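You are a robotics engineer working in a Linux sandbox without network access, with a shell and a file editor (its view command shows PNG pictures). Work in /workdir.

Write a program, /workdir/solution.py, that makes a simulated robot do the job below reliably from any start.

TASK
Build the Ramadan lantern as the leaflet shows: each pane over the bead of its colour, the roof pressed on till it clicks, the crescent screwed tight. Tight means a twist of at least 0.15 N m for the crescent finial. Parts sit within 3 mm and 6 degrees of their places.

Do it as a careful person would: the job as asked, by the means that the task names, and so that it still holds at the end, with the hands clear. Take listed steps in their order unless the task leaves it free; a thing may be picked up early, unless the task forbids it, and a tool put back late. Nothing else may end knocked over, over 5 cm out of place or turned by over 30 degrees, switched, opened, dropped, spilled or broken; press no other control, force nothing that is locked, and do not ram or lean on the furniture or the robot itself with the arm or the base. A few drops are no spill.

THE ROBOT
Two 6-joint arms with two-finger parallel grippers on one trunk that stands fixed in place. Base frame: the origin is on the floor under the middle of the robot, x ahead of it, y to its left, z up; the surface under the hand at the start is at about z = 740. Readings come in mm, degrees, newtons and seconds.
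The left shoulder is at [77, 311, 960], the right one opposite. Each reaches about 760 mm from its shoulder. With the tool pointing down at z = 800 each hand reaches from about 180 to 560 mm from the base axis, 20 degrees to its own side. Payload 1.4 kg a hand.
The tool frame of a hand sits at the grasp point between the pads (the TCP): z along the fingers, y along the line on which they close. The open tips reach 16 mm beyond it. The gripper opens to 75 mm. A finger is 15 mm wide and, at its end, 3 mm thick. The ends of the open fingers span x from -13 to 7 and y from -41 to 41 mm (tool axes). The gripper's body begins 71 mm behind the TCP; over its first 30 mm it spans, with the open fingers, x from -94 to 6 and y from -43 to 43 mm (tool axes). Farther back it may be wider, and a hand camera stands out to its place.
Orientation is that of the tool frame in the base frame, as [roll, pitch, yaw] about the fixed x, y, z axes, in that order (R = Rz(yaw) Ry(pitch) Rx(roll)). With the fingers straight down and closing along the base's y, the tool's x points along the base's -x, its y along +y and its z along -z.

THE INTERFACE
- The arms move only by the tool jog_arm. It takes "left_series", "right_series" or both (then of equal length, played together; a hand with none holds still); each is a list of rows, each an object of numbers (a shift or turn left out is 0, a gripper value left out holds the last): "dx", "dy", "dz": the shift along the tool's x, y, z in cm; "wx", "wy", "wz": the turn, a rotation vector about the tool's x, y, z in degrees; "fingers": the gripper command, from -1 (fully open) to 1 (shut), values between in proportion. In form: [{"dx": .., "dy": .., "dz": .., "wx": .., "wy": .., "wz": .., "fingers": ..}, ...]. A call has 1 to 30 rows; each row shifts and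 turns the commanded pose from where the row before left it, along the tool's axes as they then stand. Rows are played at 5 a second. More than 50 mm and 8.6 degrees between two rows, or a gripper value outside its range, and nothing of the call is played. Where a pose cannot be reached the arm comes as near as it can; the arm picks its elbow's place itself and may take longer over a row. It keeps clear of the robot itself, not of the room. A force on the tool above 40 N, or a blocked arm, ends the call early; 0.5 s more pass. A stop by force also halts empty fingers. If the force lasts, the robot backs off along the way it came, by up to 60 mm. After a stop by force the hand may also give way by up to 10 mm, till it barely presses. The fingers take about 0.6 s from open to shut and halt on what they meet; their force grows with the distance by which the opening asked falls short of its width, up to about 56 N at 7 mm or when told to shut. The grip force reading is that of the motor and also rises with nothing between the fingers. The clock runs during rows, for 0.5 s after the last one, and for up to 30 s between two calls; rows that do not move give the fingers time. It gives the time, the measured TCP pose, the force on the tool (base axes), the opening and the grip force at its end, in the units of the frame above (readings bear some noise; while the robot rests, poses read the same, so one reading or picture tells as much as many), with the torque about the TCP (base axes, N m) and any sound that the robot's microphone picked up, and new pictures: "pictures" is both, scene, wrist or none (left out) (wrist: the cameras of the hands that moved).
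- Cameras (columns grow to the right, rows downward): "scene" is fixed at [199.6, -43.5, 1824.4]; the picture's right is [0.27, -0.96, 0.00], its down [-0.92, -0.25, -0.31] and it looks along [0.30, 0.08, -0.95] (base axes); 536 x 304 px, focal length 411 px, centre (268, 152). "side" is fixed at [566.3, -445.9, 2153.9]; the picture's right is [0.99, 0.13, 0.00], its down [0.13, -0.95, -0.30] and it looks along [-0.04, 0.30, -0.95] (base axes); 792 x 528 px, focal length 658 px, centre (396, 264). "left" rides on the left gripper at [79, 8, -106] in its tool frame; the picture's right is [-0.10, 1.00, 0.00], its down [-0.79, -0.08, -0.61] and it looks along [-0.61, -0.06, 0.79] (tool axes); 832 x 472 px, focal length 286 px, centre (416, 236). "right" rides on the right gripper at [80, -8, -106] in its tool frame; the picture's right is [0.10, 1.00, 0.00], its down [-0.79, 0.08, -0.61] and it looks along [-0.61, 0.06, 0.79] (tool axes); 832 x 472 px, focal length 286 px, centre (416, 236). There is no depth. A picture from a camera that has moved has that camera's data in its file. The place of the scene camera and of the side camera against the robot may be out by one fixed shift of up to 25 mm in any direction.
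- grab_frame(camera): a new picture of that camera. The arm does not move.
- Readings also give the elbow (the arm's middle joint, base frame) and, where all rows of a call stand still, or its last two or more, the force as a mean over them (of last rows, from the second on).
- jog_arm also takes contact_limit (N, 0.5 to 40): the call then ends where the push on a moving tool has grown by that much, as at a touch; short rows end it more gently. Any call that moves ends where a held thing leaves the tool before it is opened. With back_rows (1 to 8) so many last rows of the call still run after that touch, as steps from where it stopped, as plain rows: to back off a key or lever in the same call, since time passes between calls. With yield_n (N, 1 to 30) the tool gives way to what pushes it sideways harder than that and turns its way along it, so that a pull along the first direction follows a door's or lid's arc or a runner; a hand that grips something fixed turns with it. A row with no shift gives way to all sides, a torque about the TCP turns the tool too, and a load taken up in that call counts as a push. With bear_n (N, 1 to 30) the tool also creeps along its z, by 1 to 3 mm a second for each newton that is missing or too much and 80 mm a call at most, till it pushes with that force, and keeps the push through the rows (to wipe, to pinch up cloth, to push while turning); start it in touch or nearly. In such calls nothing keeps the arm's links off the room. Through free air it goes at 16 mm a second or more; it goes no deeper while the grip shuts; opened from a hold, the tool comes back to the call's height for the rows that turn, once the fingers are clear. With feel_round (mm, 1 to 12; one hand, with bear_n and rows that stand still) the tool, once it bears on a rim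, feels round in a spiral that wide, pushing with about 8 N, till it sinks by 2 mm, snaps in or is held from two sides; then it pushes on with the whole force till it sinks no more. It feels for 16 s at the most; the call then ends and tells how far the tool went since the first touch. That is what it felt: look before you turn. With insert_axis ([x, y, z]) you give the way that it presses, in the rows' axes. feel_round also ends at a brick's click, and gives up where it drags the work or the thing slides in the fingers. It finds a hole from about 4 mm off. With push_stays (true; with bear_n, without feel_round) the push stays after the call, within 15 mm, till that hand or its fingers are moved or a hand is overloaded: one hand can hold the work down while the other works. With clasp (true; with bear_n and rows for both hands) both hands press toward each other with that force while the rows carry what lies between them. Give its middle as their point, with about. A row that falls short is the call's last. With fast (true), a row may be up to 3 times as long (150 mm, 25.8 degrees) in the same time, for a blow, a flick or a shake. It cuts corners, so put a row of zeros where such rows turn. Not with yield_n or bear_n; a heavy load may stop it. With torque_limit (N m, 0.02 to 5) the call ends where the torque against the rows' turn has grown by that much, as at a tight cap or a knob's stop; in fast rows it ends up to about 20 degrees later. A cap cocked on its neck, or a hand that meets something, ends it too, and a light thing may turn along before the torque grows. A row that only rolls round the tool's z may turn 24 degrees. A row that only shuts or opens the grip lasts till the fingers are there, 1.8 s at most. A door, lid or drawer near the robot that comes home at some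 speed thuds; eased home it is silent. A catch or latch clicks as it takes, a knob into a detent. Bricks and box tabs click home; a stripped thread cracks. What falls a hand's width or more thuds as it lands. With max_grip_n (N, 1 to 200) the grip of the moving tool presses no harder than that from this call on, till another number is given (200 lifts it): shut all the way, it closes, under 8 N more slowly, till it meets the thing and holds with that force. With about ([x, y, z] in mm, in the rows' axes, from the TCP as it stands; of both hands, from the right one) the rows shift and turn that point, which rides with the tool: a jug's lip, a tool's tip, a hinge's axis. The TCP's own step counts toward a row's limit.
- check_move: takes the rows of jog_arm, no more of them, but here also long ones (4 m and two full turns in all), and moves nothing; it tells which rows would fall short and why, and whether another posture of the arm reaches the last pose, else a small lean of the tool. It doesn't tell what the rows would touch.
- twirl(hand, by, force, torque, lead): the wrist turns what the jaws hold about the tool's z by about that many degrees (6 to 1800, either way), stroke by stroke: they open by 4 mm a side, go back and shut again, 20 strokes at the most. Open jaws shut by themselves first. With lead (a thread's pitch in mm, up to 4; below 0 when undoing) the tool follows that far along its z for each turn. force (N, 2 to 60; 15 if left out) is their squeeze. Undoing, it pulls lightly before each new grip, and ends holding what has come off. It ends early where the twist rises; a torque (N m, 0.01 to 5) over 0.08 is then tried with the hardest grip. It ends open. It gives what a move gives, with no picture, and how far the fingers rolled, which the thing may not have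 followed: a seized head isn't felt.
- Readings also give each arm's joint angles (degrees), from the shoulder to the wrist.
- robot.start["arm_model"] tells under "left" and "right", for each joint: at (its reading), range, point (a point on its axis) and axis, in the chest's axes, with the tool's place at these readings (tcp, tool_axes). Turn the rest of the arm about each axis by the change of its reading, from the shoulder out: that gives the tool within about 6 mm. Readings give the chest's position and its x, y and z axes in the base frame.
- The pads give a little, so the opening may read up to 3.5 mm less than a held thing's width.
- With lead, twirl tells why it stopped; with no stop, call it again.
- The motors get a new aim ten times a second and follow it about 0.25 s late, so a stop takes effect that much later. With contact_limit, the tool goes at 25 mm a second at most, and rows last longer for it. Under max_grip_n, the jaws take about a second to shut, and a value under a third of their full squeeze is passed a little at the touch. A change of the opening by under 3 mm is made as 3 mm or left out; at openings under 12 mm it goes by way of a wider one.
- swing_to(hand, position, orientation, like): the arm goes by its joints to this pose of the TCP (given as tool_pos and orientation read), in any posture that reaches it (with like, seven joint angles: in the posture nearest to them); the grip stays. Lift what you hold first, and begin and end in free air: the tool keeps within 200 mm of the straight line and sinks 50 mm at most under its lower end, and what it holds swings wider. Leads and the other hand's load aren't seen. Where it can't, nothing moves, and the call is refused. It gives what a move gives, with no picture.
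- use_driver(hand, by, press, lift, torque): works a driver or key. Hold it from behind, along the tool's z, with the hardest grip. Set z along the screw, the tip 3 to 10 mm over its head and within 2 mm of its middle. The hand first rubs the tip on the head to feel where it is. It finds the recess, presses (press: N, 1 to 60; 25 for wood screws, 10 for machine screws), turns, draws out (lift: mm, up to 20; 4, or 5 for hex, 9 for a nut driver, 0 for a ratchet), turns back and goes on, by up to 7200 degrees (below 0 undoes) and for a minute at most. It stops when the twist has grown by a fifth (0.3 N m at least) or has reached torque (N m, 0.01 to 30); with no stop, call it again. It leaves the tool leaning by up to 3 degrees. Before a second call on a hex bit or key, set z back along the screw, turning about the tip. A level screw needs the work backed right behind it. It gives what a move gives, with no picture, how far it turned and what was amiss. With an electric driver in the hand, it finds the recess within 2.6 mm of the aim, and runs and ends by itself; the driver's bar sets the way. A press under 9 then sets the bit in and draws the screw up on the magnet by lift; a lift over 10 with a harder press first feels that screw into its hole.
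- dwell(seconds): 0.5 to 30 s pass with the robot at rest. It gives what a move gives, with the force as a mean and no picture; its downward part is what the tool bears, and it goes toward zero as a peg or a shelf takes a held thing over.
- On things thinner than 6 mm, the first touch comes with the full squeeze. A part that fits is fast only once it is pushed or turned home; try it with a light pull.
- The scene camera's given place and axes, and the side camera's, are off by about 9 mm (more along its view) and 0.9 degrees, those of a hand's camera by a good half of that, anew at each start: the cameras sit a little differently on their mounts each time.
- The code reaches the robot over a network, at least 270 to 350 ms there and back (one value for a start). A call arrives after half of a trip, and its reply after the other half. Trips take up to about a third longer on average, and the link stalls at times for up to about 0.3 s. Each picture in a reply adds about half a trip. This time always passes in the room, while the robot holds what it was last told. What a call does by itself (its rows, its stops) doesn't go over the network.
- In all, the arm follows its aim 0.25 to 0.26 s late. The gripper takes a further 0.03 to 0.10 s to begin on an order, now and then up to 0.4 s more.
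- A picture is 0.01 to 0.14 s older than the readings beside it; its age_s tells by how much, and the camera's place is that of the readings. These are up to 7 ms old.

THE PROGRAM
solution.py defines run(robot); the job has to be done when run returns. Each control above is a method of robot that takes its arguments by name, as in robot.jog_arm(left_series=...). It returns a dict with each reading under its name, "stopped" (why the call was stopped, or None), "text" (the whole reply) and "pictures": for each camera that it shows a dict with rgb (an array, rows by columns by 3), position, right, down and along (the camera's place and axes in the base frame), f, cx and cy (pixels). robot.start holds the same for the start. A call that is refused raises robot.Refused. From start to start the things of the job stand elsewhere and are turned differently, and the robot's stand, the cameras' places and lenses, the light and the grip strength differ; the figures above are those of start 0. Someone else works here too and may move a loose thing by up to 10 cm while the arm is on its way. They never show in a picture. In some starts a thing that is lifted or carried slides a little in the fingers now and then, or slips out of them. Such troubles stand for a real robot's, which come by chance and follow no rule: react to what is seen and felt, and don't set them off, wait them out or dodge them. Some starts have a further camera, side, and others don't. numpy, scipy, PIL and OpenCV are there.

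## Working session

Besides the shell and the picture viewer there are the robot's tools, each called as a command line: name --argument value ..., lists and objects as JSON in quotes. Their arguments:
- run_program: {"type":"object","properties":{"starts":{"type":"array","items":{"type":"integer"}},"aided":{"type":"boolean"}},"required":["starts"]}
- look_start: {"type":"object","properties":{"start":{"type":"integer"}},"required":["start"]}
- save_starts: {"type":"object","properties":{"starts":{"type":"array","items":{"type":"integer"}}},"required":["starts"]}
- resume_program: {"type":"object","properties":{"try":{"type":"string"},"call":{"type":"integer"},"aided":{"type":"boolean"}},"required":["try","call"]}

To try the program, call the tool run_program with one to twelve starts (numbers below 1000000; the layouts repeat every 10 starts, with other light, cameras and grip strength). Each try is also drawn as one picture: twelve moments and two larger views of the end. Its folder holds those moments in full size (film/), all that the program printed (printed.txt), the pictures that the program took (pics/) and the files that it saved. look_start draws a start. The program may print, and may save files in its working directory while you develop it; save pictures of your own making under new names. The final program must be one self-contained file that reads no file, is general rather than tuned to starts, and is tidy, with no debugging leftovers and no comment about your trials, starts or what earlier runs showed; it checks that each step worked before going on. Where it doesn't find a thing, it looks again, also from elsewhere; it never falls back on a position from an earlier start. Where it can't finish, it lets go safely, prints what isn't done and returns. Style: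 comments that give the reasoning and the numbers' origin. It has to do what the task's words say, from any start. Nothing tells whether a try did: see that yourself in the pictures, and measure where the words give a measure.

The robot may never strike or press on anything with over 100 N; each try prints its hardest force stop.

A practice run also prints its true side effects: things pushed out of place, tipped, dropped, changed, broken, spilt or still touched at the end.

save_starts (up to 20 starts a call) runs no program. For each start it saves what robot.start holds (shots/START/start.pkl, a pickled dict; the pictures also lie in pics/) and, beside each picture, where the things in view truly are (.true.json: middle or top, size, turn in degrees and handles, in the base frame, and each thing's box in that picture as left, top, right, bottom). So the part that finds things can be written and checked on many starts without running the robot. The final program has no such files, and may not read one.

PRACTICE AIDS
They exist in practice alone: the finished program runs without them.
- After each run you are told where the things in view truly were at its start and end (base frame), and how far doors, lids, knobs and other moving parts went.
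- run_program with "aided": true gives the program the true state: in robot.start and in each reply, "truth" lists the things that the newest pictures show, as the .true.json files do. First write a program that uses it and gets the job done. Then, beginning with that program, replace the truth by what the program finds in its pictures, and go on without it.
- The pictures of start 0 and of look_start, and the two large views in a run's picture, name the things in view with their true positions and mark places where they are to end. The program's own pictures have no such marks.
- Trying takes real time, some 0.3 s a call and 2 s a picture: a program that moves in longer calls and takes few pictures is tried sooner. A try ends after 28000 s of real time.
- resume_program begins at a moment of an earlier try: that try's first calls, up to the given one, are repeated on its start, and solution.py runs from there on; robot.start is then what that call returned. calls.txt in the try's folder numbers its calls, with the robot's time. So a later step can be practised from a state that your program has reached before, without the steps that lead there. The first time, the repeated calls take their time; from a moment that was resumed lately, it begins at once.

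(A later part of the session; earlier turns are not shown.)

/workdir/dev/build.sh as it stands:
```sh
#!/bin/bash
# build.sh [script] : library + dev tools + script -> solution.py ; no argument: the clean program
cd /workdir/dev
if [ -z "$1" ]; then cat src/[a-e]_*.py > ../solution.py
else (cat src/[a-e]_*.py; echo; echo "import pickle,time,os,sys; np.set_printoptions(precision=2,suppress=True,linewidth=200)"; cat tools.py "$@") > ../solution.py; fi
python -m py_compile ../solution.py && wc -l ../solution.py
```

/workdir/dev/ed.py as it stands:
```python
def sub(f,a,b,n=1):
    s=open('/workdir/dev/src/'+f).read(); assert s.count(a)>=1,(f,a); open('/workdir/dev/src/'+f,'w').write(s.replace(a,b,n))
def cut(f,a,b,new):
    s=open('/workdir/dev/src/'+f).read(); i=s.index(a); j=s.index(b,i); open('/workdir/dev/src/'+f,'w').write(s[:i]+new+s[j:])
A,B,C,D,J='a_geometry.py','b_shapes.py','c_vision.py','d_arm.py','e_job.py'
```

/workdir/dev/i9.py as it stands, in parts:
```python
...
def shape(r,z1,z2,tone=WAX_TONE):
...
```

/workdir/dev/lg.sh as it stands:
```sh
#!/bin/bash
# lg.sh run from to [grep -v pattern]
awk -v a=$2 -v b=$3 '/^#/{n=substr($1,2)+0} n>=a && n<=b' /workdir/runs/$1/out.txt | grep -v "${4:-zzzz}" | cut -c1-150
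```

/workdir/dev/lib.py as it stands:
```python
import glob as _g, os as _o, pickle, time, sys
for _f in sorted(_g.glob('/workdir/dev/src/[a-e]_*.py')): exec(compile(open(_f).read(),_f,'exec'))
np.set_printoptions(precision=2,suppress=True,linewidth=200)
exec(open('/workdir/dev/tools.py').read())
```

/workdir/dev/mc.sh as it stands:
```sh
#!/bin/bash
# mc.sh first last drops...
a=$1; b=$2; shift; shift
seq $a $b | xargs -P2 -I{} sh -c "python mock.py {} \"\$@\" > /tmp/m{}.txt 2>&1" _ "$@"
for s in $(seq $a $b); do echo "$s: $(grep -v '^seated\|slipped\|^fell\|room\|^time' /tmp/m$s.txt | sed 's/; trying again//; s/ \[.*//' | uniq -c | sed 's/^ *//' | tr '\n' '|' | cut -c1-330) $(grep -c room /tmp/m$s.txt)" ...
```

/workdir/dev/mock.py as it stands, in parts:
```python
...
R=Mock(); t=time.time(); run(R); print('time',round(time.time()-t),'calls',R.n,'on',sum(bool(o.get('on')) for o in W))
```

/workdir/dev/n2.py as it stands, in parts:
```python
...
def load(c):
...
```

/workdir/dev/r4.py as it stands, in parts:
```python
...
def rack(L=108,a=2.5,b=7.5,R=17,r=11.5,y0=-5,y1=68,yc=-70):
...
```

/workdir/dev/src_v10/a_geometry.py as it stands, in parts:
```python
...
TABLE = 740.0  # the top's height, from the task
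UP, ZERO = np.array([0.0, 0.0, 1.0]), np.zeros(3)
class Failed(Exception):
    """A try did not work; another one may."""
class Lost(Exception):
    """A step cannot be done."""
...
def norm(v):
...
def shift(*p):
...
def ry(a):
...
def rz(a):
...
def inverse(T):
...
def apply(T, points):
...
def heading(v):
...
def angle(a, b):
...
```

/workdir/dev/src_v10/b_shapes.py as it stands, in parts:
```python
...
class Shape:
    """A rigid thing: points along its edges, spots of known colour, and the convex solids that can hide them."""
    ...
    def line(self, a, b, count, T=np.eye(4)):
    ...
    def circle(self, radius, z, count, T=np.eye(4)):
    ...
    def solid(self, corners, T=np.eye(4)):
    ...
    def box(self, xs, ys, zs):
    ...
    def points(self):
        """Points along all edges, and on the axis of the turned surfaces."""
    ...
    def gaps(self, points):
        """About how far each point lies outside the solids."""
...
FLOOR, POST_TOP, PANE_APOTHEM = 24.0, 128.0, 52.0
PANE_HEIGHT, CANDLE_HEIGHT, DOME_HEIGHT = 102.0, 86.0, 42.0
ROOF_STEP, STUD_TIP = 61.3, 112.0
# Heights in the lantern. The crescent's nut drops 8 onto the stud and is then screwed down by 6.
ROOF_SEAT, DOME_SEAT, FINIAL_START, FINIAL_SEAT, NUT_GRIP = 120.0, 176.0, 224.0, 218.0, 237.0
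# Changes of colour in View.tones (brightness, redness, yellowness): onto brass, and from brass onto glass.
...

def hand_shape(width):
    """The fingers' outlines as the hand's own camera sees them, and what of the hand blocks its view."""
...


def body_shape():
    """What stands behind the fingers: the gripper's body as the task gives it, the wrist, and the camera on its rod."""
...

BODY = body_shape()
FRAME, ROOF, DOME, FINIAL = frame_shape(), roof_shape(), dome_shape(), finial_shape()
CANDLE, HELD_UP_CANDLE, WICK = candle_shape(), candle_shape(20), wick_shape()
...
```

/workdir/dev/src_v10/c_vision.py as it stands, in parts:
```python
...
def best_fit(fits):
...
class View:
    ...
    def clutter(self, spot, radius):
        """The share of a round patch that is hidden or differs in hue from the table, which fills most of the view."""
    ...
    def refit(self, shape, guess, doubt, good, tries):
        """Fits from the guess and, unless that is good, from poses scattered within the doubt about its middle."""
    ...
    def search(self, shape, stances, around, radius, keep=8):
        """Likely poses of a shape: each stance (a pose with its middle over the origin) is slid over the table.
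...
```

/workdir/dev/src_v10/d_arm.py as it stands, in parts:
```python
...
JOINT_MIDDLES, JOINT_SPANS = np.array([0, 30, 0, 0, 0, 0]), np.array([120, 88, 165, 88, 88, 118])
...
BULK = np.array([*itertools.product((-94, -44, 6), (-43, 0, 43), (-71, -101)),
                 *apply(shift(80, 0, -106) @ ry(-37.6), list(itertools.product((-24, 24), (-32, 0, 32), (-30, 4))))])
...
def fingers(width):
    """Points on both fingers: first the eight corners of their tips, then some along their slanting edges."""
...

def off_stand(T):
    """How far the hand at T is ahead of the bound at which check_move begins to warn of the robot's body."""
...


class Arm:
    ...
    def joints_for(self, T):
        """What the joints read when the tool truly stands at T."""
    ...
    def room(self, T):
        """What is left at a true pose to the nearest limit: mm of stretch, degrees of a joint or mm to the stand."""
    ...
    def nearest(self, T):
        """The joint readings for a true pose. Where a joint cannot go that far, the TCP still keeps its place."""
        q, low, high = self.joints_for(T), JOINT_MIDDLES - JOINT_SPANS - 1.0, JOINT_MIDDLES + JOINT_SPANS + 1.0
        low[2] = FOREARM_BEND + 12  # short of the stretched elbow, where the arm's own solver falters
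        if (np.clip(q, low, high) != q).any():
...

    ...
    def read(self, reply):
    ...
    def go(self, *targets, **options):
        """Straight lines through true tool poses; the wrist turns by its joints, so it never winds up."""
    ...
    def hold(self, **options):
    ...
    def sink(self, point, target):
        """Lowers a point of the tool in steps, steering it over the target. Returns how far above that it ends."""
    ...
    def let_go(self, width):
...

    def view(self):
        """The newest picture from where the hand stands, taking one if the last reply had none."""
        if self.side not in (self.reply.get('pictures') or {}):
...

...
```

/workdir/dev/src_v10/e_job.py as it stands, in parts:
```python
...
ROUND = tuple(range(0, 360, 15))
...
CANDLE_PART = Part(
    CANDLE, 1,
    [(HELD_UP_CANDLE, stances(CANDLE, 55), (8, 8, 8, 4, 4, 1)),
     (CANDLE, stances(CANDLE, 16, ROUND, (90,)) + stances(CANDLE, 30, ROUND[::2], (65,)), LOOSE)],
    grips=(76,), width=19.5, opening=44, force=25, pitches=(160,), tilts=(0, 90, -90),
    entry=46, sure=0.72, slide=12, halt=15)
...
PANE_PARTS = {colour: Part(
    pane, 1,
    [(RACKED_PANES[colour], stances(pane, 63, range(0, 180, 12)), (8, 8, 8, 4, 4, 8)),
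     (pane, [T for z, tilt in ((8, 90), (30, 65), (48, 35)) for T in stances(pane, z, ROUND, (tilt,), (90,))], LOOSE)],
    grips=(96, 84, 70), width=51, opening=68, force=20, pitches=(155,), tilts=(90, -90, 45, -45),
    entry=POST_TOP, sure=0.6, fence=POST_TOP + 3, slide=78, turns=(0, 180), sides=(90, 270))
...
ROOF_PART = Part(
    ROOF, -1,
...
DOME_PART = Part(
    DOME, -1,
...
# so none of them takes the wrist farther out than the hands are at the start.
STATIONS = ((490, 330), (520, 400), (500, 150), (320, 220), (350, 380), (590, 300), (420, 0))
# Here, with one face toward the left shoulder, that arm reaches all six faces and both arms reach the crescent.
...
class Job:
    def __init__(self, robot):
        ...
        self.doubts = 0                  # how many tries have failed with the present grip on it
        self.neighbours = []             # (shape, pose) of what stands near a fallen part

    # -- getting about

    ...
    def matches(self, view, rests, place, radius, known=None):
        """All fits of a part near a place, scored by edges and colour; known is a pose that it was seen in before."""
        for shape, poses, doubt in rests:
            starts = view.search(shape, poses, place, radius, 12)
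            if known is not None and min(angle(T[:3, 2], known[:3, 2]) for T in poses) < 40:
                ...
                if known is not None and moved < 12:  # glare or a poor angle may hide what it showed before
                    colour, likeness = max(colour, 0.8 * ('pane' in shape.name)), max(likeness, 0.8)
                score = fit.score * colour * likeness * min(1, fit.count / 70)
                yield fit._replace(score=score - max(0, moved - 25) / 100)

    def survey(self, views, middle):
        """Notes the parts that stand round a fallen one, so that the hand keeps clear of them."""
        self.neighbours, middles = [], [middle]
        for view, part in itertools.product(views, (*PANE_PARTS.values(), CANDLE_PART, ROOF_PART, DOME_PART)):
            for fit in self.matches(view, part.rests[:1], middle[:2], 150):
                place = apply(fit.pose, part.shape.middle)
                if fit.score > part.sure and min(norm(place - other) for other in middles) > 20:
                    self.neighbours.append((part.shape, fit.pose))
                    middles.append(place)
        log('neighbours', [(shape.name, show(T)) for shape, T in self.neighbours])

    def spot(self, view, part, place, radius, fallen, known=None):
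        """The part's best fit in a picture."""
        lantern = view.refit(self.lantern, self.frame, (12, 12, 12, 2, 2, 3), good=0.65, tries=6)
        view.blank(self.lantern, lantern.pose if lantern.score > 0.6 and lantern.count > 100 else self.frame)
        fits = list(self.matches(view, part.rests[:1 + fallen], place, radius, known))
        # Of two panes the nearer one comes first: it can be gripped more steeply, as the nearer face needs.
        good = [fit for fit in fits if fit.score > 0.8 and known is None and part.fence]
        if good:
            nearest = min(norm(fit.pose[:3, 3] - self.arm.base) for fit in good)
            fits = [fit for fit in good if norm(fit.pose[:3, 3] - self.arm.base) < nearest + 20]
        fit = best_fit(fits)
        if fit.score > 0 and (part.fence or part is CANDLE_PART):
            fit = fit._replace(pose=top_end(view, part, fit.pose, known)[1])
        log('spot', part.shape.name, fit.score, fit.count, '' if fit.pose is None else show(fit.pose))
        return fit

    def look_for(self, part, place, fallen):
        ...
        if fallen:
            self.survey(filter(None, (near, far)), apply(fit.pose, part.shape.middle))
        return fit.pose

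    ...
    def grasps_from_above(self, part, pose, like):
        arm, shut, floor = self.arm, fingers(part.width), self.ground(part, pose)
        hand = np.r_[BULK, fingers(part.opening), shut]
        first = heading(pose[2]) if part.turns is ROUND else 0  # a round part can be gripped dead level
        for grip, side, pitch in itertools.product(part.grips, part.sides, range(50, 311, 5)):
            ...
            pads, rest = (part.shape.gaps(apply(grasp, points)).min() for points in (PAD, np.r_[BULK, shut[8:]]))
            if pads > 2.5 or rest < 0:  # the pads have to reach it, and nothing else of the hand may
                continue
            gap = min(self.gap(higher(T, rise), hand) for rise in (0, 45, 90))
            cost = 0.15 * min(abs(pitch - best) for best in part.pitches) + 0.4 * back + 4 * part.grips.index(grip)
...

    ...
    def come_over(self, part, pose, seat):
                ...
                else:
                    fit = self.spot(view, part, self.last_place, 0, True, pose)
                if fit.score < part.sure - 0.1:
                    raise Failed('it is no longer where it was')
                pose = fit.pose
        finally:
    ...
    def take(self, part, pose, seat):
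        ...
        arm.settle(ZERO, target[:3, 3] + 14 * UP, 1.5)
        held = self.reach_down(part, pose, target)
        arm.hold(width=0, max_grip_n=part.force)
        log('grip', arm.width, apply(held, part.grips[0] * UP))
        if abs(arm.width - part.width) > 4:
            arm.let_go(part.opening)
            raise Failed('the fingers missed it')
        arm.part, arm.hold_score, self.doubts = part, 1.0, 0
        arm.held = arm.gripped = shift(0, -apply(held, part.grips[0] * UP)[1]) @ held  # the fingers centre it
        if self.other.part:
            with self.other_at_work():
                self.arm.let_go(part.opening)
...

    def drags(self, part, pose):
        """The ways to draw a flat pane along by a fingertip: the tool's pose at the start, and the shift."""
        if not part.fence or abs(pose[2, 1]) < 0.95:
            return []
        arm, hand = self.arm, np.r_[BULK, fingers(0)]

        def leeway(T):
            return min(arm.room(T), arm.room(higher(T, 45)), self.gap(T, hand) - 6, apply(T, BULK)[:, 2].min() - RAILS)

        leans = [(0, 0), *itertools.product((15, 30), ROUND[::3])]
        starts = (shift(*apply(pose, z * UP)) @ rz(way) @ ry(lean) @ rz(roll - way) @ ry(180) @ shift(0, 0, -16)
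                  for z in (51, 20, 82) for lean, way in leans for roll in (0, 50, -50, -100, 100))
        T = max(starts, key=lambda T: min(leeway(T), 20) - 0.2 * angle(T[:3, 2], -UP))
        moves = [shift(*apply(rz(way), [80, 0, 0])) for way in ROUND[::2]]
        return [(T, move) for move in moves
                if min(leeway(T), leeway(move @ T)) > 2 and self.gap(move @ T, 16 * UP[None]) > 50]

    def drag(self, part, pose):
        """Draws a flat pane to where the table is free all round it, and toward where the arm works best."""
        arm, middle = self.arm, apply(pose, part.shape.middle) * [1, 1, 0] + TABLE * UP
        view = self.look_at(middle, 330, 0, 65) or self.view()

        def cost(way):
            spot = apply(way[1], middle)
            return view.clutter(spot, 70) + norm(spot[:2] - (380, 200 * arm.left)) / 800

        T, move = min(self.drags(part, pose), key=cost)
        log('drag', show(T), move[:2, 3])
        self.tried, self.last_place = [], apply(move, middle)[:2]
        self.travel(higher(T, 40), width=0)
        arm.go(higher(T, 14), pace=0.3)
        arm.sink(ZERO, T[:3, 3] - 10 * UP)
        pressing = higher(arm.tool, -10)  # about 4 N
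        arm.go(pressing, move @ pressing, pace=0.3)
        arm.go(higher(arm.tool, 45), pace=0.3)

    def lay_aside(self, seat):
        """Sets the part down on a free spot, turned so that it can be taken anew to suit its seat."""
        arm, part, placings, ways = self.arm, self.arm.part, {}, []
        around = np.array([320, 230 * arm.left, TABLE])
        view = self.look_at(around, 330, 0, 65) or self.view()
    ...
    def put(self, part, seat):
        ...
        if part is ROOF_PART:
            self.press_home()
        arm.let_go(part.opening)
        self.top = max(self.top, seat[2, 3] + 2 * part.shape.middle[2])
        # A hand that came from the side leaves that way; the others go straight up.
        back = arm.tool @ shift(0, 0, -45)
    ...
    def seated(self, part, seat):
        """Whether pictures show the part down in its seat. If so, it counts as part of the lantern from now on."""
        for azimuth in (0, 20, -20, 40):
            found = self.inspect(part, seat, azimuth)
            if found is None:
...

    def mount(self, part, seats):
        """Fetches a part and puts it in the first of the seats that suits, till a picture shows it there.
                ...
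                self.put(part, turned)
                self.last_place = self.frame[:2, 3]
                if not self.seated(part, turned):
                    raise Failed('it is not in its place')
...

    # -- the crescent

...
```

```bash
cd /workdir/dev; cat > ed14.py <<'EOF'
from ed import *
# rack
sub(B,"def hand_shape(width):",'''def rack_shape():
    """The rails and the candle's cup on the panes' board. The board lends only its edges, as parts may lie on it."""
    s = Shape('rack', 32)
    for side in (1, -1):
        s.line([-115, 100 * side, 12], [115, 100 * side, 12], 16)
        s.line([115 * side, -100, 12], [115 * side, 100, 12], 16)
        for row in RACK_ROWS:
            inner, outer = row + 2 * side, row + 8.5 * side
            s.box((-106, 106), (inner, outer), (12, 32))
            for y, z in ((inner, 32), (outer, 32), (outer, 12)):
                s.line([-106, y, z], [106, y, z], 12)
            for x in (-106, 106):
                s.line([x, outer, 12], [x, outer, 32], 3)
    s.solid([apply(rz(a), [17, 0, z]) for a in range(0, 360, 30) for z in (12, 32)], shift(0, -70))
    for radius in (11.5, 17):
        s.circle(radius, 32, 16, shift(0, -70))
    return s


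def hand_shape(width):''')
sub(B,"ROOF_STEP, STUD_TIP = 61.3, 112.0\n","ROOF_STEP, STUD_TIP = 61.3, 112.0\nRACK_ROWS = (-5, 69)  # where the two slots run along the panes' board\n")
sub(B,"BODY = body_shape()\n","BODY, RACK = body_shape(), rack_shape()\n")
sub(D,"def off_stand(T):",'''def swept(narrow, wide):
    """Points that fill the space in which the fingers' ends move between two openings."""
    return np.array([(x, side * y, z) for z in (16, 9, 2, -5) for x in np.linspace(0.66 * z - 18, 6, 5)
                     for y in np.linspace(narrow / 2, wide / 2 + 3, 4) for side in (1, -1)])


def off_stand(T):''')
sub(D,"""q, low, high = self.joints_for(T), JOINT_MIDDLES - JOINT_SPANS - 1.0, JOINT_MIDDLES + JOINT_SPANS + 1.0
""","""q, spans = self.joints_for(T), JOINT_SPANS - 1.0  # a degree is left for the lead on friction
        low, high = JOINT_MIDDLES - spans, JOINT_MIDDLES + spans
""")
sub(J,"(590, 300), (420, 0))","(590, 300), (420, 0), (230, 200))")
sub(J,"""        self.neighbours = []             # (shape, pose) of what stands near a fallen part
""","""        self.neighbours = []             # (shape, pose) of what stands near a fallen part
        self.slot = self.rack = None     # the poses of a pane that stood in the rack, and of the rack itself
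""")
sub(J,"    def view(self):\n",'''    def off_rails(self, points):
        """How near some points come to the rack. Heights are seen to 5 mm, and what lies on the rails is to pass."""
        return np.inf if self.rack is None else RACK.gaps(apply(inverse(self.rack), points + 5 * UP)).min()

    def view(self):
''')
sub(J,"""                yield fit._replace(score=score - max(0, moved - 25) / 100)
""","""                yield fit._replace(score=score - pane * max(0, moved - 25) / 100)  # farther off, it may be its twin
""")
sub(J,"""        for shape, poses, doubt in rests:
            starts = view.search(""","""        for shape, poses, doubt in rests:
            pane, starts = 'pane' in shape.name, view.search(""")
sub(J,"0.8 * ('pane' in shape.name))","0.8 * pane)")
cut(J,"    def survey(","    def spot(",'''    def survey(self, views, middle):
        """Notes the parts and the rack that stand round a fallen part, so that the hand keeps clear of them."""
        self.neighbours, middles = [], [middle]
        for view, part in itertools.product(views, (*PANE_PARTS.values(), CANDLE_PART, ROOF_PART, DOME_PART)):
            for fit in self.matches(view, part.rests[:1], middle[:2], 150):
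                place = apply(fit.pose, part.shape.middle)
                if fit.score > part.sure and min(norm(place - other) for other in middles) > 20:
                    self.neighbours.append((part.shape, fit.pose))
                    middles.append(place)
                    if part.fence and self.slot is None:
                        self.slot = fit.pose
        log('neighbours', [(shape.name, show(T)) for shape, T in self.neighbours])
        if self.slot is not None:
            slots = (shift(x, y, 12) @ rz(a) for x in (-76, 0, 76) for y in RACK_ROWS for a in (0, 180))
            self.find_rack(views[0], [self.slot @ inverse(slot) for slot in slots])

    def find_rack(self, view, guesses):
        view.blockers += self.neighbours
        fits = (view.refit(RACK, guess, (10, 10, 8, 2, 2, 3), good=0.75, tries=3) for guess in guesses)
        fit = best_fit(fit for fit in fits if fit.count > 50)
        log('rack', fit.score, fit.count, '' if fit.pose is None else show(fit.pose))
        if fit.score > 0.6:
            self.rack = fit.pose

''')
sub(J,"""            self.survey(filter(None, (near, far)), apply(fit.pose, part.shape.middle))
""","""            self.survey([near, far] if near else [far], apply(fit.pose, part.shape.middle))
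        elif part.fence:
            self.slot = fit.pose
""")
sub(J,"""        hand = np.r_[BULK, fingers(part.opening), shut]
        first =""","""        hand, jaws = np.r_[BULK, fingers(part.opening), shut], swept(part.width, part.opening)
        first =""")
sub(J,"""            if pads > 2.5 or rest < 0:  # the pads have to reach it, and nothing else of the hand may
                continue
""","""            # The pads have to reach it; nothing else of the hand may, and the fingers must not shut on a rail.
            if pads > 2.5 or rest < 0 or self.off_rails(apply(T, jaws)) < 0.5:
                continue
""")
sub(J,"""                    fit = self.spot(view, part, self.last_place, 0, True, pose)
""","""                    fit = self.spot(view, part, self.last_place, 0, True, pose)
                    if self.off_rails(apply(pose, part.shape.points())) < 30:
                        self.find_rack(view, [self.rack])
""")
cut(J,"        held = self.reach_down(part, pose, target)","        arm.part, arm.hold_score","""        try:
            held = self.reach_down(part, pose, target)
            arm.hold(width=0, max_grip_n=part.force)
            log('grip', arm.width, apply(held, part.grips[0] * UP))
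            if abs(arm.width - part.width) > 4:
                raise Failed('the fingers missed it')
        except Failed:
            arm.let_go(part.opening)  # or they would lift whatever they have caught instead
            raise
""")
cut(J,"    def drags(","    def lay_aside(",'''    def drags(self, part, pose):
        """The ways to draw a flat pane along by a fingertip: the tool's pose at the start, and the shift."""
        if not part.fence or abs(pose[2, 1]) < 0.95:
            return []
        arm, hand, tips = self.arm, np.r_[BULK, fingers(0)], swept(0, 0)
        # Between the rails it has 2 mm of play, so they guide it; only its inner part is kept from crossing them.
        inner = apply(pose, [(x, 0, z) for x in (-18, 0, 18) for z in (8, 51, 94)])

        def leeway(T):
            return min(arm.room(T), arm.room(higher(T, 45)), self.gap(T, hand) - 12, self.off_rails(apply(T, tips)),
                       apply(T, BULK)[:, 2].min() - RAILS)

        def free(move):
            way = np.concatenate([inner + f * move[:3, 3] for f in np.linspace(0.1, 1, 18)])
            return min(leeway(T), leeway(move @ T), self.off_rails(way) + 2, self.gap(move @ T, 16 * UP[None]) - 48) > 2

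        leans = [(0, 0), *itertools.product((15, 30), ROUND[::3])]
        starts = (shift(*apply(pose, z * UP)) @ rz(way) @ ry(lean) @ rz(roll - way) @ ry(180) @ shift(0, 0, -16)
                  for z in (51, 20, 82) for lean, way in leans for roll in (0, 50, -50, -100, 100))
        T = max(starts, key=lambda T: min(leeway(T), 20) - 0.2 * angle(T[:3, 2], -UP))
        first = 0 if self.rack is None else heading(self.rack[:, 0])
        return [(T, move) for move in (shift(*apply(rz(first + way), [90, 0, 0])) for way in ROUND[::2]) if free(move)]

    def drag(self, part, pose):
        """Draws a flat pane to where the table is free all round it, and toward where the arm works best."""
        arm, middle = self.arm, apply(pose, part.shape.middle) * [1, 1, 0] + TABLE * UP
        view = self.look_at(middle, 330, 0, 65) or self.view()

        def cost(way):
            spot = apply(way[1], middle)
            on_board = 0 if self.rack is None else max(0, 190 - norm((spot - self.rack[:3, 3])[:2]))
            return view.clutter(spot, 70) + norm(spot[:2] - (380, 200 * arm.left)) / 800 + on_board / 100

        T, move = min(self.drags(part, pose), key=cost)
        log('drag', show(T), move[:2, 3])
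        self.tried, self.last_place = [], apply(move, middle)[:2]
        self.travel(higher(T, 40), width=0)
        arm.go(higher(T, 14), pace=0.3)
        arm.sink(ZERO, T[:3, 3] - 10 * UP)
        pressing = higher(arm.tool, -10)  # about 4 N
        arm.go(pressing, move @ pressing, pace=0.3)
        arm.go(higher(arm.tool, 45), pace=0.3)

''')
sub(J,"""            self.press_home()
        arm.let_go(part.opening)
        self.top = max(self.top, seat[2, 3] + 2 * part.shape.middle[2])
""","""            self.press_home()
        self.last_place, self.top = self.frame[:2, 3], max(self.top, seat[2, 3] + 2 * part.shape.middle[2])
        arm.let_go(part.opening)
""")
cut(J,"    def mount(self","    # -- the crescent",'''    def fetch(self, part, seats):
        """Takes one step toward holding a part so that it suits a seat.

        Once it does, this returns the number of the first such seat, and that seat as the part will be turned in it.
        """
        if self.top == POST_TOP and self.astray()[0] > 45:
            self.bring_frame()
        if self.other.part:
            self.use(self.other)
        if not self.arm.part:
            pose = self.hunt(part)
            tries = sum(norm(T[:3, 3] - apply(pose, part.shape.middle)) < 70 for T in self.tried)
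            if self.drags(part, pose) and (tries >= 2 or self.plan(part, pose, seats[-1], {})[1] is None):
                return self.drag(part, pose)
            suited = (seat for seat in seats[:-1] if self.plan(part, pose, seat, {})[0] > 0)
            self.take(part, pose, next(suited, seats[-1]))
        for choice, seat in enumerate(seats):
            merit, turned = self.best_turn(part, seat, self.arm.held)
            log('turn', merit, choice)
            if merit >= 1 and self.doubts < 3:
                return choice, turned
        return (self.hand_over if part.fence else self.lay_aside)(seats[-1])

    def mount(self, part, seats):
        """Puts a part in the first of the seats that suits, till a picture shows it there; that seat is struck off."""
        self.last_place, self.neighbours, self.tried, aim = None, [], [], None
        for _ in range(14):
            with self.retrying(part.shape.name):
                # If it left the fingers over the lantern and no picture has told yet, it may well be in its seat.
                if not aim or self.arm.part or norm(self.last_place - self.frame[:2, 3]) > 80:
                    aim = None
                    aim = self.fetch(part, seats)
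                    if not aim:
                        continue
                    self.arm.heard = ''
                    self.put(part, aim[1])
                if self.seated(part, aim[1]):
                    del seats[aim[0]]
                    return
                aim = None
                raise Failed('it is not in its place')
        raise Lost('it could not be put in its place')

''')
EOF
python ed14.py; python strip.py; python unused.py; cat > r5.py <<'EOF'
from lib import *
import lib
run='041_start316'; s=pickle.load(open('/workdir/shots/206/start.pkl','rb')); job=Job(FakeRobot(s)); more=load_state(job,'/workdir/runs/%s/state_4.pkl'%run); R=records(run)
best=lambda c,n: max((r for r in R if r['kind']=='fit' and r['call']==c and r['name']==n),key=lambda r:r['score'])
job.slot=best(167,'green pane')['pose']; r=best(187,'green pane'); pose=r['pose']; part=PANE_PARTS['green']
t=time.time(); job.survey([view_of(run,r),view_of(run,best(185,'green pane'))],apply(pose,part.shape.middle)); print(time.time()-t)
print(show(inverse(job.rack)@pose),len(list(job.grasps(part,pose)))); D=job.drags(part,pose); print([(show(T),m[:2,3]) for T,m in D])
job.neighbours=[]; D=job.drags(part,pose); print([(show(T),m[:2,3]) for T,m in D])
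for T,m in D:
    for f in (.6,.8,1): P=shift(*f*m[:3,3])@pose; G=list(job.grasps(part,P)); print(f,len(G),job.plan(part,P,more['seats'][-1],{})[0])
EOF
python r5.py
```

```text
2069 lines; longest 120
#165 neighbours [('blue pane', '[458.3 229.1 749.2 | yaw 86.3 tilt 0.4]'), ('blue pane', '[536.4 300.6 749.2 | yaw 85.3 tilt 0.7]'), ('green pane', '[471.1 276.3 742.3 | yaw 85.8 tilt 3.7]')]
#165 rack 0.91 144 [468.9 305.7 736.3 | yaw -94.3 tilt 0.5]
2.68819260597229
[55.2 33.3 12.9 | yaw -89.5 tilt 88.2] 0
[('[498.1 335.7 765.3 | yaw -130.7 tilt 150.0]', array([ 6.77, 89.75]))]
[('[501.6 299.1 766.7 | yaw 80.0 tilt 180.0]', array([ -6.77, -89.75])), ('[501.6 299.1 766.7 | yaw 80.0 tilt 180.0]', array([ 6.77, 89.75]))]
0.6 0 -inf
0.8 16 -53.12681921504614
1 55 -3.9431791879949394
0.6 0 -inf
0.8 0 -inf
1 30 -14.831347104883928
```

```bash
cd /workdir/dev; cat > ed15.py <<'EOF'
from ed import *
sub(J,"""        self.last_place, self.top = self.frame[:2, 3], max(self.top, seat[2, 3] + 2 * part.shape.middle[2])
""","""        self.last_place = self.frame[:2, 3]
""")
sub(J,"""        for azimuth in (0, 20, -20, 40):
            found = self.inspect""","""        self.top = max(self.top, seat[2, 3] + 2 * part.shape.middle[2])
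        for azimuth in (0, 20, -20, 40):
            found = self.inspect""")
sub(J,"""                return self.drag(part, pose)
""","""                self.drag(part, pose)
                return None
""")
sub(J,"""        return (self.hand_over if part.fence else self.lay_aside)(seats[-1])
""","""        (self.hand_over if part.fence else self.lay_aside)(seats[-1])
        return None
""")
EOF
python ed15.py; sed -n 179,184p ../runs/041_start316/calls.txt; cat > x_r316.py <<'EOF'
def RESUME(R):
    job=Job(R); more=load_state(job,'/workdir/runs/041_start316/state_4.pkl'); NCALL[0]=181
    job.left.read(R.start); job.left.aim=job.left.reading; job.left.part=None; job.left.hold(width=68); job.slot=shift(533.1,219.7,748.1)@rz(85.5); part=PANE_PARTS['green']; job.spilt.add(part)
    job.mount(part,more['seats']); job.park(); print('done')
EOF
./build.sh x_full.py x_r316.py; (./mc.sh 0 3 blue candle roof dome finial > /tmp/mc1.txt 2>&1 &)
```

```text
179 350.7 s jog_arm
180 353.7 s jog_arm
181 354.9 s swing_to
182 357.2 s dwell
183 358.6 s jog_arm
184 360.3 s jog_arm
2216 ../solution.py
```

resume_program --try "041_start316" --call 181

```text
start 316: the program ran to its end; ended at 734 s after 147 calls; force stops 0; side effects: none; picture: runs/042_start316/film.png
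truly, at the start (base frame, mm): lantern frame middle [557.0, 13.0, 804.0], turned -72.0 degrees; tall wax candle middle [408.0, 305.0, 795.0], turned -94.0 degrees; red pane middle [473.0, 300.0, 803.0], turned -94.0 degrees; green pane middle [479.0, 376.0, 803.0], turned -94.0 degrees; blue pane middle [467.0, 224.0, 803.0], turned -94.0 degrees; red pane middle [552.0, 370.0, 803.0], turned -94.0 degrees; green pane middle [540.0, 218.0, 803.0], turned -94.0 degrees; blue pane middle [546.0, 294.0, 803.0], turned -94.0 degrees; copper dome middle [530.0, -418.0, 773.0], turned -118.0 degrees; lantern roof middle [393.0, -300.0, 807.0], turned -121.0 degrees; crescent finial middle [415.0, -485.0, 753.0], turned -129.0 degrees; pane board middle [478.0, 299.0, 756.0], turned -94.0 degrees; roof board middle [489.0, -359.0, 746.0], turned -97.0 degrees
truly, at the end (base frame, mm): lantern frame middle [315.0, 28.0, 804.0], turned -78.0 degrees; tall wax candle middle [315.0, 29.0, 807.0], turned 158.0 degrees; red pane middle [264.0, 16.0, 815.0], turned -78.0 degrees; green pane middle [300.0, -22.0, 815.0], turned 163.0 degrees; blue pane middle [468.0, 224.0, 803.0], turned -95.0 degrees; red pane middle [366.0, 40.0, 815.0], turned -77.0 degrees; green pane middle [330.0, 78.0, 815.0], turned 163.0 degrees; blue pane middle [548.0, 294.0, 803.0], turned -95.0 degrees; copper dome middle [530.0, -418.0, 773.0], turned -118.0 degrees; lantern roof middle [393.0, -300.0, 807.0], turned -121.0 degrees; crescent finial middle [415.0, -485.0, 753.0], turned -129.0 degrees; pane board middle [479.0, 300.0, 756.0], turned -95.0 degrees; roof board middle [489.0, -359.0, 746.0], turned -97.0 degrees
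green pane: the fingers missed it; trying again
green pane: the fingers missed it; trying again
green pane: it is no longer where it was; trying again
done
```

```bash
cd /workdir/dev; cat /tmp/mc1.txt; ./lg.sh 042_start316 0 999 "held\|follow" | cut -c1-140
```

```text
0: 2 laid candle|1 passed from left|1 laid roof|1 The lantern is built.| 0
1: 1 laid candle|1 passed from left|1 laid dome|1 laid finial|1 The lantern is built.| 0
2: 1 laid candle|2 blue pane: the fingers missed it|1 drag|1 passed from left|1 laid dome|1 The lantern is built.| 0
3: 1 laid candle|2 blue pane: the fingers missed it|1 drag|1 passed from left|1 laid blue pane|1 laid roof|1 laid finial|1 The lantern is built.| 0
#182 STATE 0
#182 ===== green pane
#183 spot green pane 0.91 128 [504.8 351.8 749.6 | yaw -5.6 tilt 88.6]
#185 spot green pane 0.84 128 [493.3 246.4 750.6 | yaw 174.9 tilt 89.2]
#185 neighbours [('blue pane', '[458.5 226.7 748.7 | yaw 85.6 tilt 0.6]'), ('blue pane', '[536.1 297.9 749.4 | yaw 85.4 tilt 1.1]')]
#185 rack 0.88 151 [469.2 303.3 736.4 | yaw -94.5 tilt 0.3]
#187 drag [494.7 333.7 765.6 | yaw -130.7 tilt 150.0] [ 7.11 89.72]
#199 spot green pane 0.93 128 [501.7 319.2 750.3 | yaw 175.1 tilt 89.1]
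#200 spot green pane 0.81 128 [508.8 419.9 750.8 | yaw -6.1 tilt 88.6]
#200 neighbours [('blue pane', '[538.1 297.3 747.4 | yaw 84.8 tilt 0.7]'), ('blue pane', '[458.3 226.8 748.8 | yaw 85.5 tilt 0.2]')]
#200 rack 0.89 150 [469.4 303.4 735.1 | yaw -94.5 tilt 0.4]
#200 plan -60.99 100.0 [ 0.   16.45 98.9 ] [-43.75  47.76  10.15  10.48  11.97 -74.86]
#201 spot green pane 0.86 109 [510.5 421.3 751.0 | yaw -5.6 tilt 89.8]
#201 rack 0.88 79 [467.4 305.0 736.1 | yaw -94.0 tilt 0.4]
#201 plan -73.74 105.0 [  0.    16.11 100.32] [ -1.22  -5.71   1.17 -14.29   3.96  -3.89]
#203 spot green pane 0.86 120 [510.1 419.4 748.9 | yaw -5.7 tilt 86.8]
#203 rack 0.9 82 [466.3 303.0 736.6 | yaw -94.4 tilt 0.6]
#203 plan -59.86 95.0 [ 0.   15.25 97.33] [ 4.19  1.91  1.17  0.91 -6.97  0.15]
#204 spot green pane 0.88 95 [510.6 419.6 749.8 | yaw -5.6 tilt 88.5]
#204 rack 0.83 77 [466.7 302.7 736.4 | yaw -94.5 tilt 0.4]
#204 plan -60.71 95.0 [ 0.   15.36 97.34] [-0.71  0.79 -0.11 -1.14 -2.01 -0.34]
#212 short 1.72 True
#214 grip 51.1 [ 0.87  2.02 15.61]
#215 turn -84.54 0
#217 lantern 0.85 413 [318.7 21.4 739.2 | yaw -18.4 tilt 0.1]
#217 errors [ 0.   -0.33  0.29  0.61 -4.37  0.17  0.13  0.44  0.07] [318.8 21.5 739.4 | yaw -18.4 tilt 0.1]
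#218 handover -9.5 [370.0 89.1 947.2 | yaw 0.0 tilt 50.0]
#218 NEAR -48.18 20 51.15 -42.11
#219 plan -11.71 165.0 [ 0.  0. 96.] [-115.13  369.67   41.32  -42.12  -12.38  -79.81]
#220 aloft 0.56 94 [383.5 85.0 950.2 | yaw 6.9 tilt 56.7]
#220 plan 45.5 150.0 [ 0.  0. 96.] [  2.86   5.99  -2.09  13.76 -16.01 164.24]
#221 aloft 0.94 128 [386.2 78.3 943.4 | yaw -1.5 tilt 57.6]
#221 plan -12.76 160.0 [ 0.  0. 96.] [  -8.83    6.18   -2.03  -16.     14.68 -162.38]
#222 aloft 0.64 128 [387.5 74.4 954.1 | yaw -4.6 tilt 59.4]
#222 plan -10.69 155.0 [ 0.  0. 96.] [ 3.59  5.86 -2.72  4.55  3.26  0.35]
#223 aloft 1.0 64 [395.5 70.7 961.3 | yaw -9.9 tilt 62.6]
#223 plan -11.06 150.0 [ 0.  0. 96.] [ 3.92  1.58 -2.76  4.8   2.06  3.3 ]
#224 aloft 1.01 64 [406.3 64.6 962.0 | yaw -15.7 tilt 62.2]
#224 plan -13.33 150.0 [ 0.  0. 96.] [ 1.91  0.4  -1.26  6.24  1.51  3.08]
#225 aloft 0.96 64 [415.0 59.3 963.8 | yaw -23.5 tilt 63.2]
#232 short -0.75 False
#233 grip 0.0 [-0.25  4.2  -1.7 ]
green pane: the fingers missed it; trying again
#240 lantern 0.93 369 [305.7 28.7 738.5 | yaw -17.4 tilt 0.1]
#240 errors [-0.    0.38  0.09  2.23  0.85  1.16 -0.07  0.14  0.24] [306.5 28.3 738.9 | yaw -17.4 tilt 0.1]
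#240 turn -106.24 0
#242 lantern 0.85 407 [319.3 21.8 739.6 | yaw -18.5 tilt 0.2]
#242 errors [ 0.   -0.26  0.18  0.7  -4.37  0.16  0.09  0.46  0.12] [319.3 21.9 739.7 | yaw -18.5 tilt 0.2]
#243 handover -8.03 [370.0 89.1 947.2 | yaw 0.0 tilt 50.0]
#243 NEAR -49.82 21 53.88 -42.09
#244 plan -12.49 165.0 [ 0.  0. 96.] [-115.55  369.96   42.11  -42.2   -12.16  -80.22]
#245 aloft 0.58 125 [375.9 84.2 953.7 | yaw -0.1 tilt 55.0]
#245 plan -13.01 160.0 [ 0.  0. 96.] [ 1.58  7.88 -1.16  0.    0.7   0.26]
#246 aloft 0.53 128 [385.5 84.4 947.2 | yaw -1.7 tilt 51.3]
#246 plan -10.03 165.0 [ 0.  0. 96.] [-4.22 -7.46  2.89  1.24 -1.44  0.6 ]
#247 aloft 0.56 96 [406.2 88.2 970.9 | yaw -13.7 tilt 66.3]
#247 plan -11.54 150.0 [ 0.  0. 96.] [ 2.46  0.2  -1.78 12.47  0.47  5.89]
#248 aloft 0.94 64 [415.5 77.0 977.0 | yaw -20.3 tilt 66.9]
#248 plan -11.73 145.0 [ 0.  0. 96.] [ 5.21  0.22 -3.83  5.98  5.45  3.64]
#249 aloft 0.58 128 [421.0 62.5 971.7 | yaw -25.3 tilt 61.7]
#249 plan -14.17 150.0 [ 0.  0. 96.] [ 5.26  3.33 -3.95  7.06  2.34  1.49]
#250 aloft 0.9 64 [418.0 58.7 973.2 | yaw -32.5 tilt 63.7]
#259 short -3.13 False
#260 grip 0.0 [ 1.52 15.51 -3.72]
green pane: the fingers missed it; trying again
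#267 lantern 0.93 366 [306.3 27.8 739.0 | yaw -17.4 tilt 0.1]
#267 errors [ 0.    0.47 -0.05  2.28  0.85  1.16 -0.08  0.15  0.26] [306.8 27.6 739.2 | yaw -17.4 tilt 0.1]
#267 turn -106.45 0
#269 lantern 0.86 407 [318.9 21.6 739.6 | yaw -18.4 tilt 0.1]
#269 errors [-0.   -0.22  0.12  0.74 -4.37  0.16  0.07  0.46  0.15] [319.0 21.6 739.7 | yaw -18.4 tilt 0.1]
#270 handover -7.63 [370.0 89.1 947.2 | yaw 0.0 tilt 50.0]
#270 NEAR -48.67 21 52.23 -41.59
#271 plan -12.05 165.0 [ 0.  0. 96.] [-116.91  369.76   42.84  -42.43  -12.38  -80.03]
#272 aloft 0.68 123 [373.3 86.4 951.0 | yaw -0.7 tilt 54.8]
#272 plan -10.94 160.0 [ 0.  0. 96.] [ 0.26 11.99 -0.29  0.79  1.12  0.47]
#273 aloft 0.48 128 [384.3 85.4 946.6 | yaw -1.0 tilt 51.5]
green pane: it is no longer where it was; trying again
#279 lantern 0.91 389 [307.0 27.8 739.4 | yaw -17.5 tilt 0.1]
#279 errors [-0.    0.51 -0.13  2.32  0.86  1.16 -0.09  0.15  0.28] [307.2 27.8 739.5 | yaw -17.5 tilt 0.1]
#279 turn -105.28 0
#281 lantern 0.84 397 [318.9 22.4 739.6 | yaw -18.6 tilt 0.2]
#281 errors [-0.   -0.18  0.04  0.79 -4.38  0.15  0.05  0.46  0.18] [319.0 22.4 739.6 | yaw -18.6 tilt 0.2]
#282 handover -10.5 [370.0 89.1 947.2 | yaw 0.0 tilt 50.0]
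#282 NEAR -44.46 21 52.62 -41.86
#283 plan -13.31 165.0 [ 0.  0. 84.] [-111.41  379.87   40.58  -42.12  -12.38  -79.95]
#284 aloft 0.71 128 [392.9 78.7 952.4 | yaw -6.5 tilt 55.3]
#284 plan -13.92 160.0 [ 0.  0. 84.] [ 6.11 -0.5  -4.45  6.58  0.99  3.1 ]
#285 aloft 0.51 128 [384.2 84.8 944.6 | yaw -2.2 tilt 52.4]
#285 plan -13.44 165.0 [ 0.  0. 84.] [-5.99  0.36  4.17 -5.4  -2.55 -1.38]
#286 aloft 0.59 128 [385.9 81.9 945.1 | yaw -3.1 tilt 52.5]
#286 plan -12.87 165.0 [ 0.  0. 84.] [ 1.86  0.07 -1.43  0.61 -0.11  0.75]
#292 short 0.09 False
#293 grip 51.4 [  3.67  -0.31 -11.66]
#296 turn -42.27 0
#298 lantern 0.87 555 [308.1 27.1 740.6 | yaw -17.0 tilt 0.1]
#298 errors [ 0.    0.48 -0.06  2.31  0.86  1.13 -0.09  0.13  0.35] [307.9 27.3 740.4 | yaw -17.0 tilt 0.1]
#299 handover 54.73 [370.0 -21.0 980.0 | yaw 180.0 tilt 90.0]
#300 plan 49.51 125.0 [ 0.  0. 96.] [ -93.02 -278.87   34.13   41.59  -11.88   80.19]
#301 aloft 0.88 116 [358.8 -18.8 978.1 | yaw -177.2 tilt 89.8]
#301 plan 48.32 125.0 [ 0.  0. 96.] [-3.47 -5.72  2.48 -2.85  0.57 -1.7 ]
#302 aloft 0.88 115 [359.0 -18.9 979.1 | yaw -177.5 tilt 89.7]
#302 plan 48.8 125.0 [ 0.  0. 96.] [ 0.26  0.2  -0.18  0.5   0.15  0.05]
#307 short 0.78 False
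#308 grip 51.6 [-0.42 -0.61  1.23]
#311 turn 13.45 0
#312 enter 21.26 [  1.04  -7.15 125.26  -2.12  -0.04   0.88]
#313 enter 5.88 [ -0.78   0.56 109.88  -0.18   0.4    0.31]
#319 sunk [-0.26 -1.22 -9.28]
#320 enter -8.35 [ 0.12  0.77 95.65 -0.58  2.69  0.14]
#323 down 0.61 [-0.43 -0.22  0.61  0.    0.88  0.24]
#327 lantern 0.92 399 [306.8 27.5 740.1 | yaw -17.4 tilt 0.1]
#327 inspect 0.85 39 (1.0, array([-0.  , -0.28, -1.99,  0.63, -0.05, -0.88]))
#327 took 697.57 30.9 730.3
done
```

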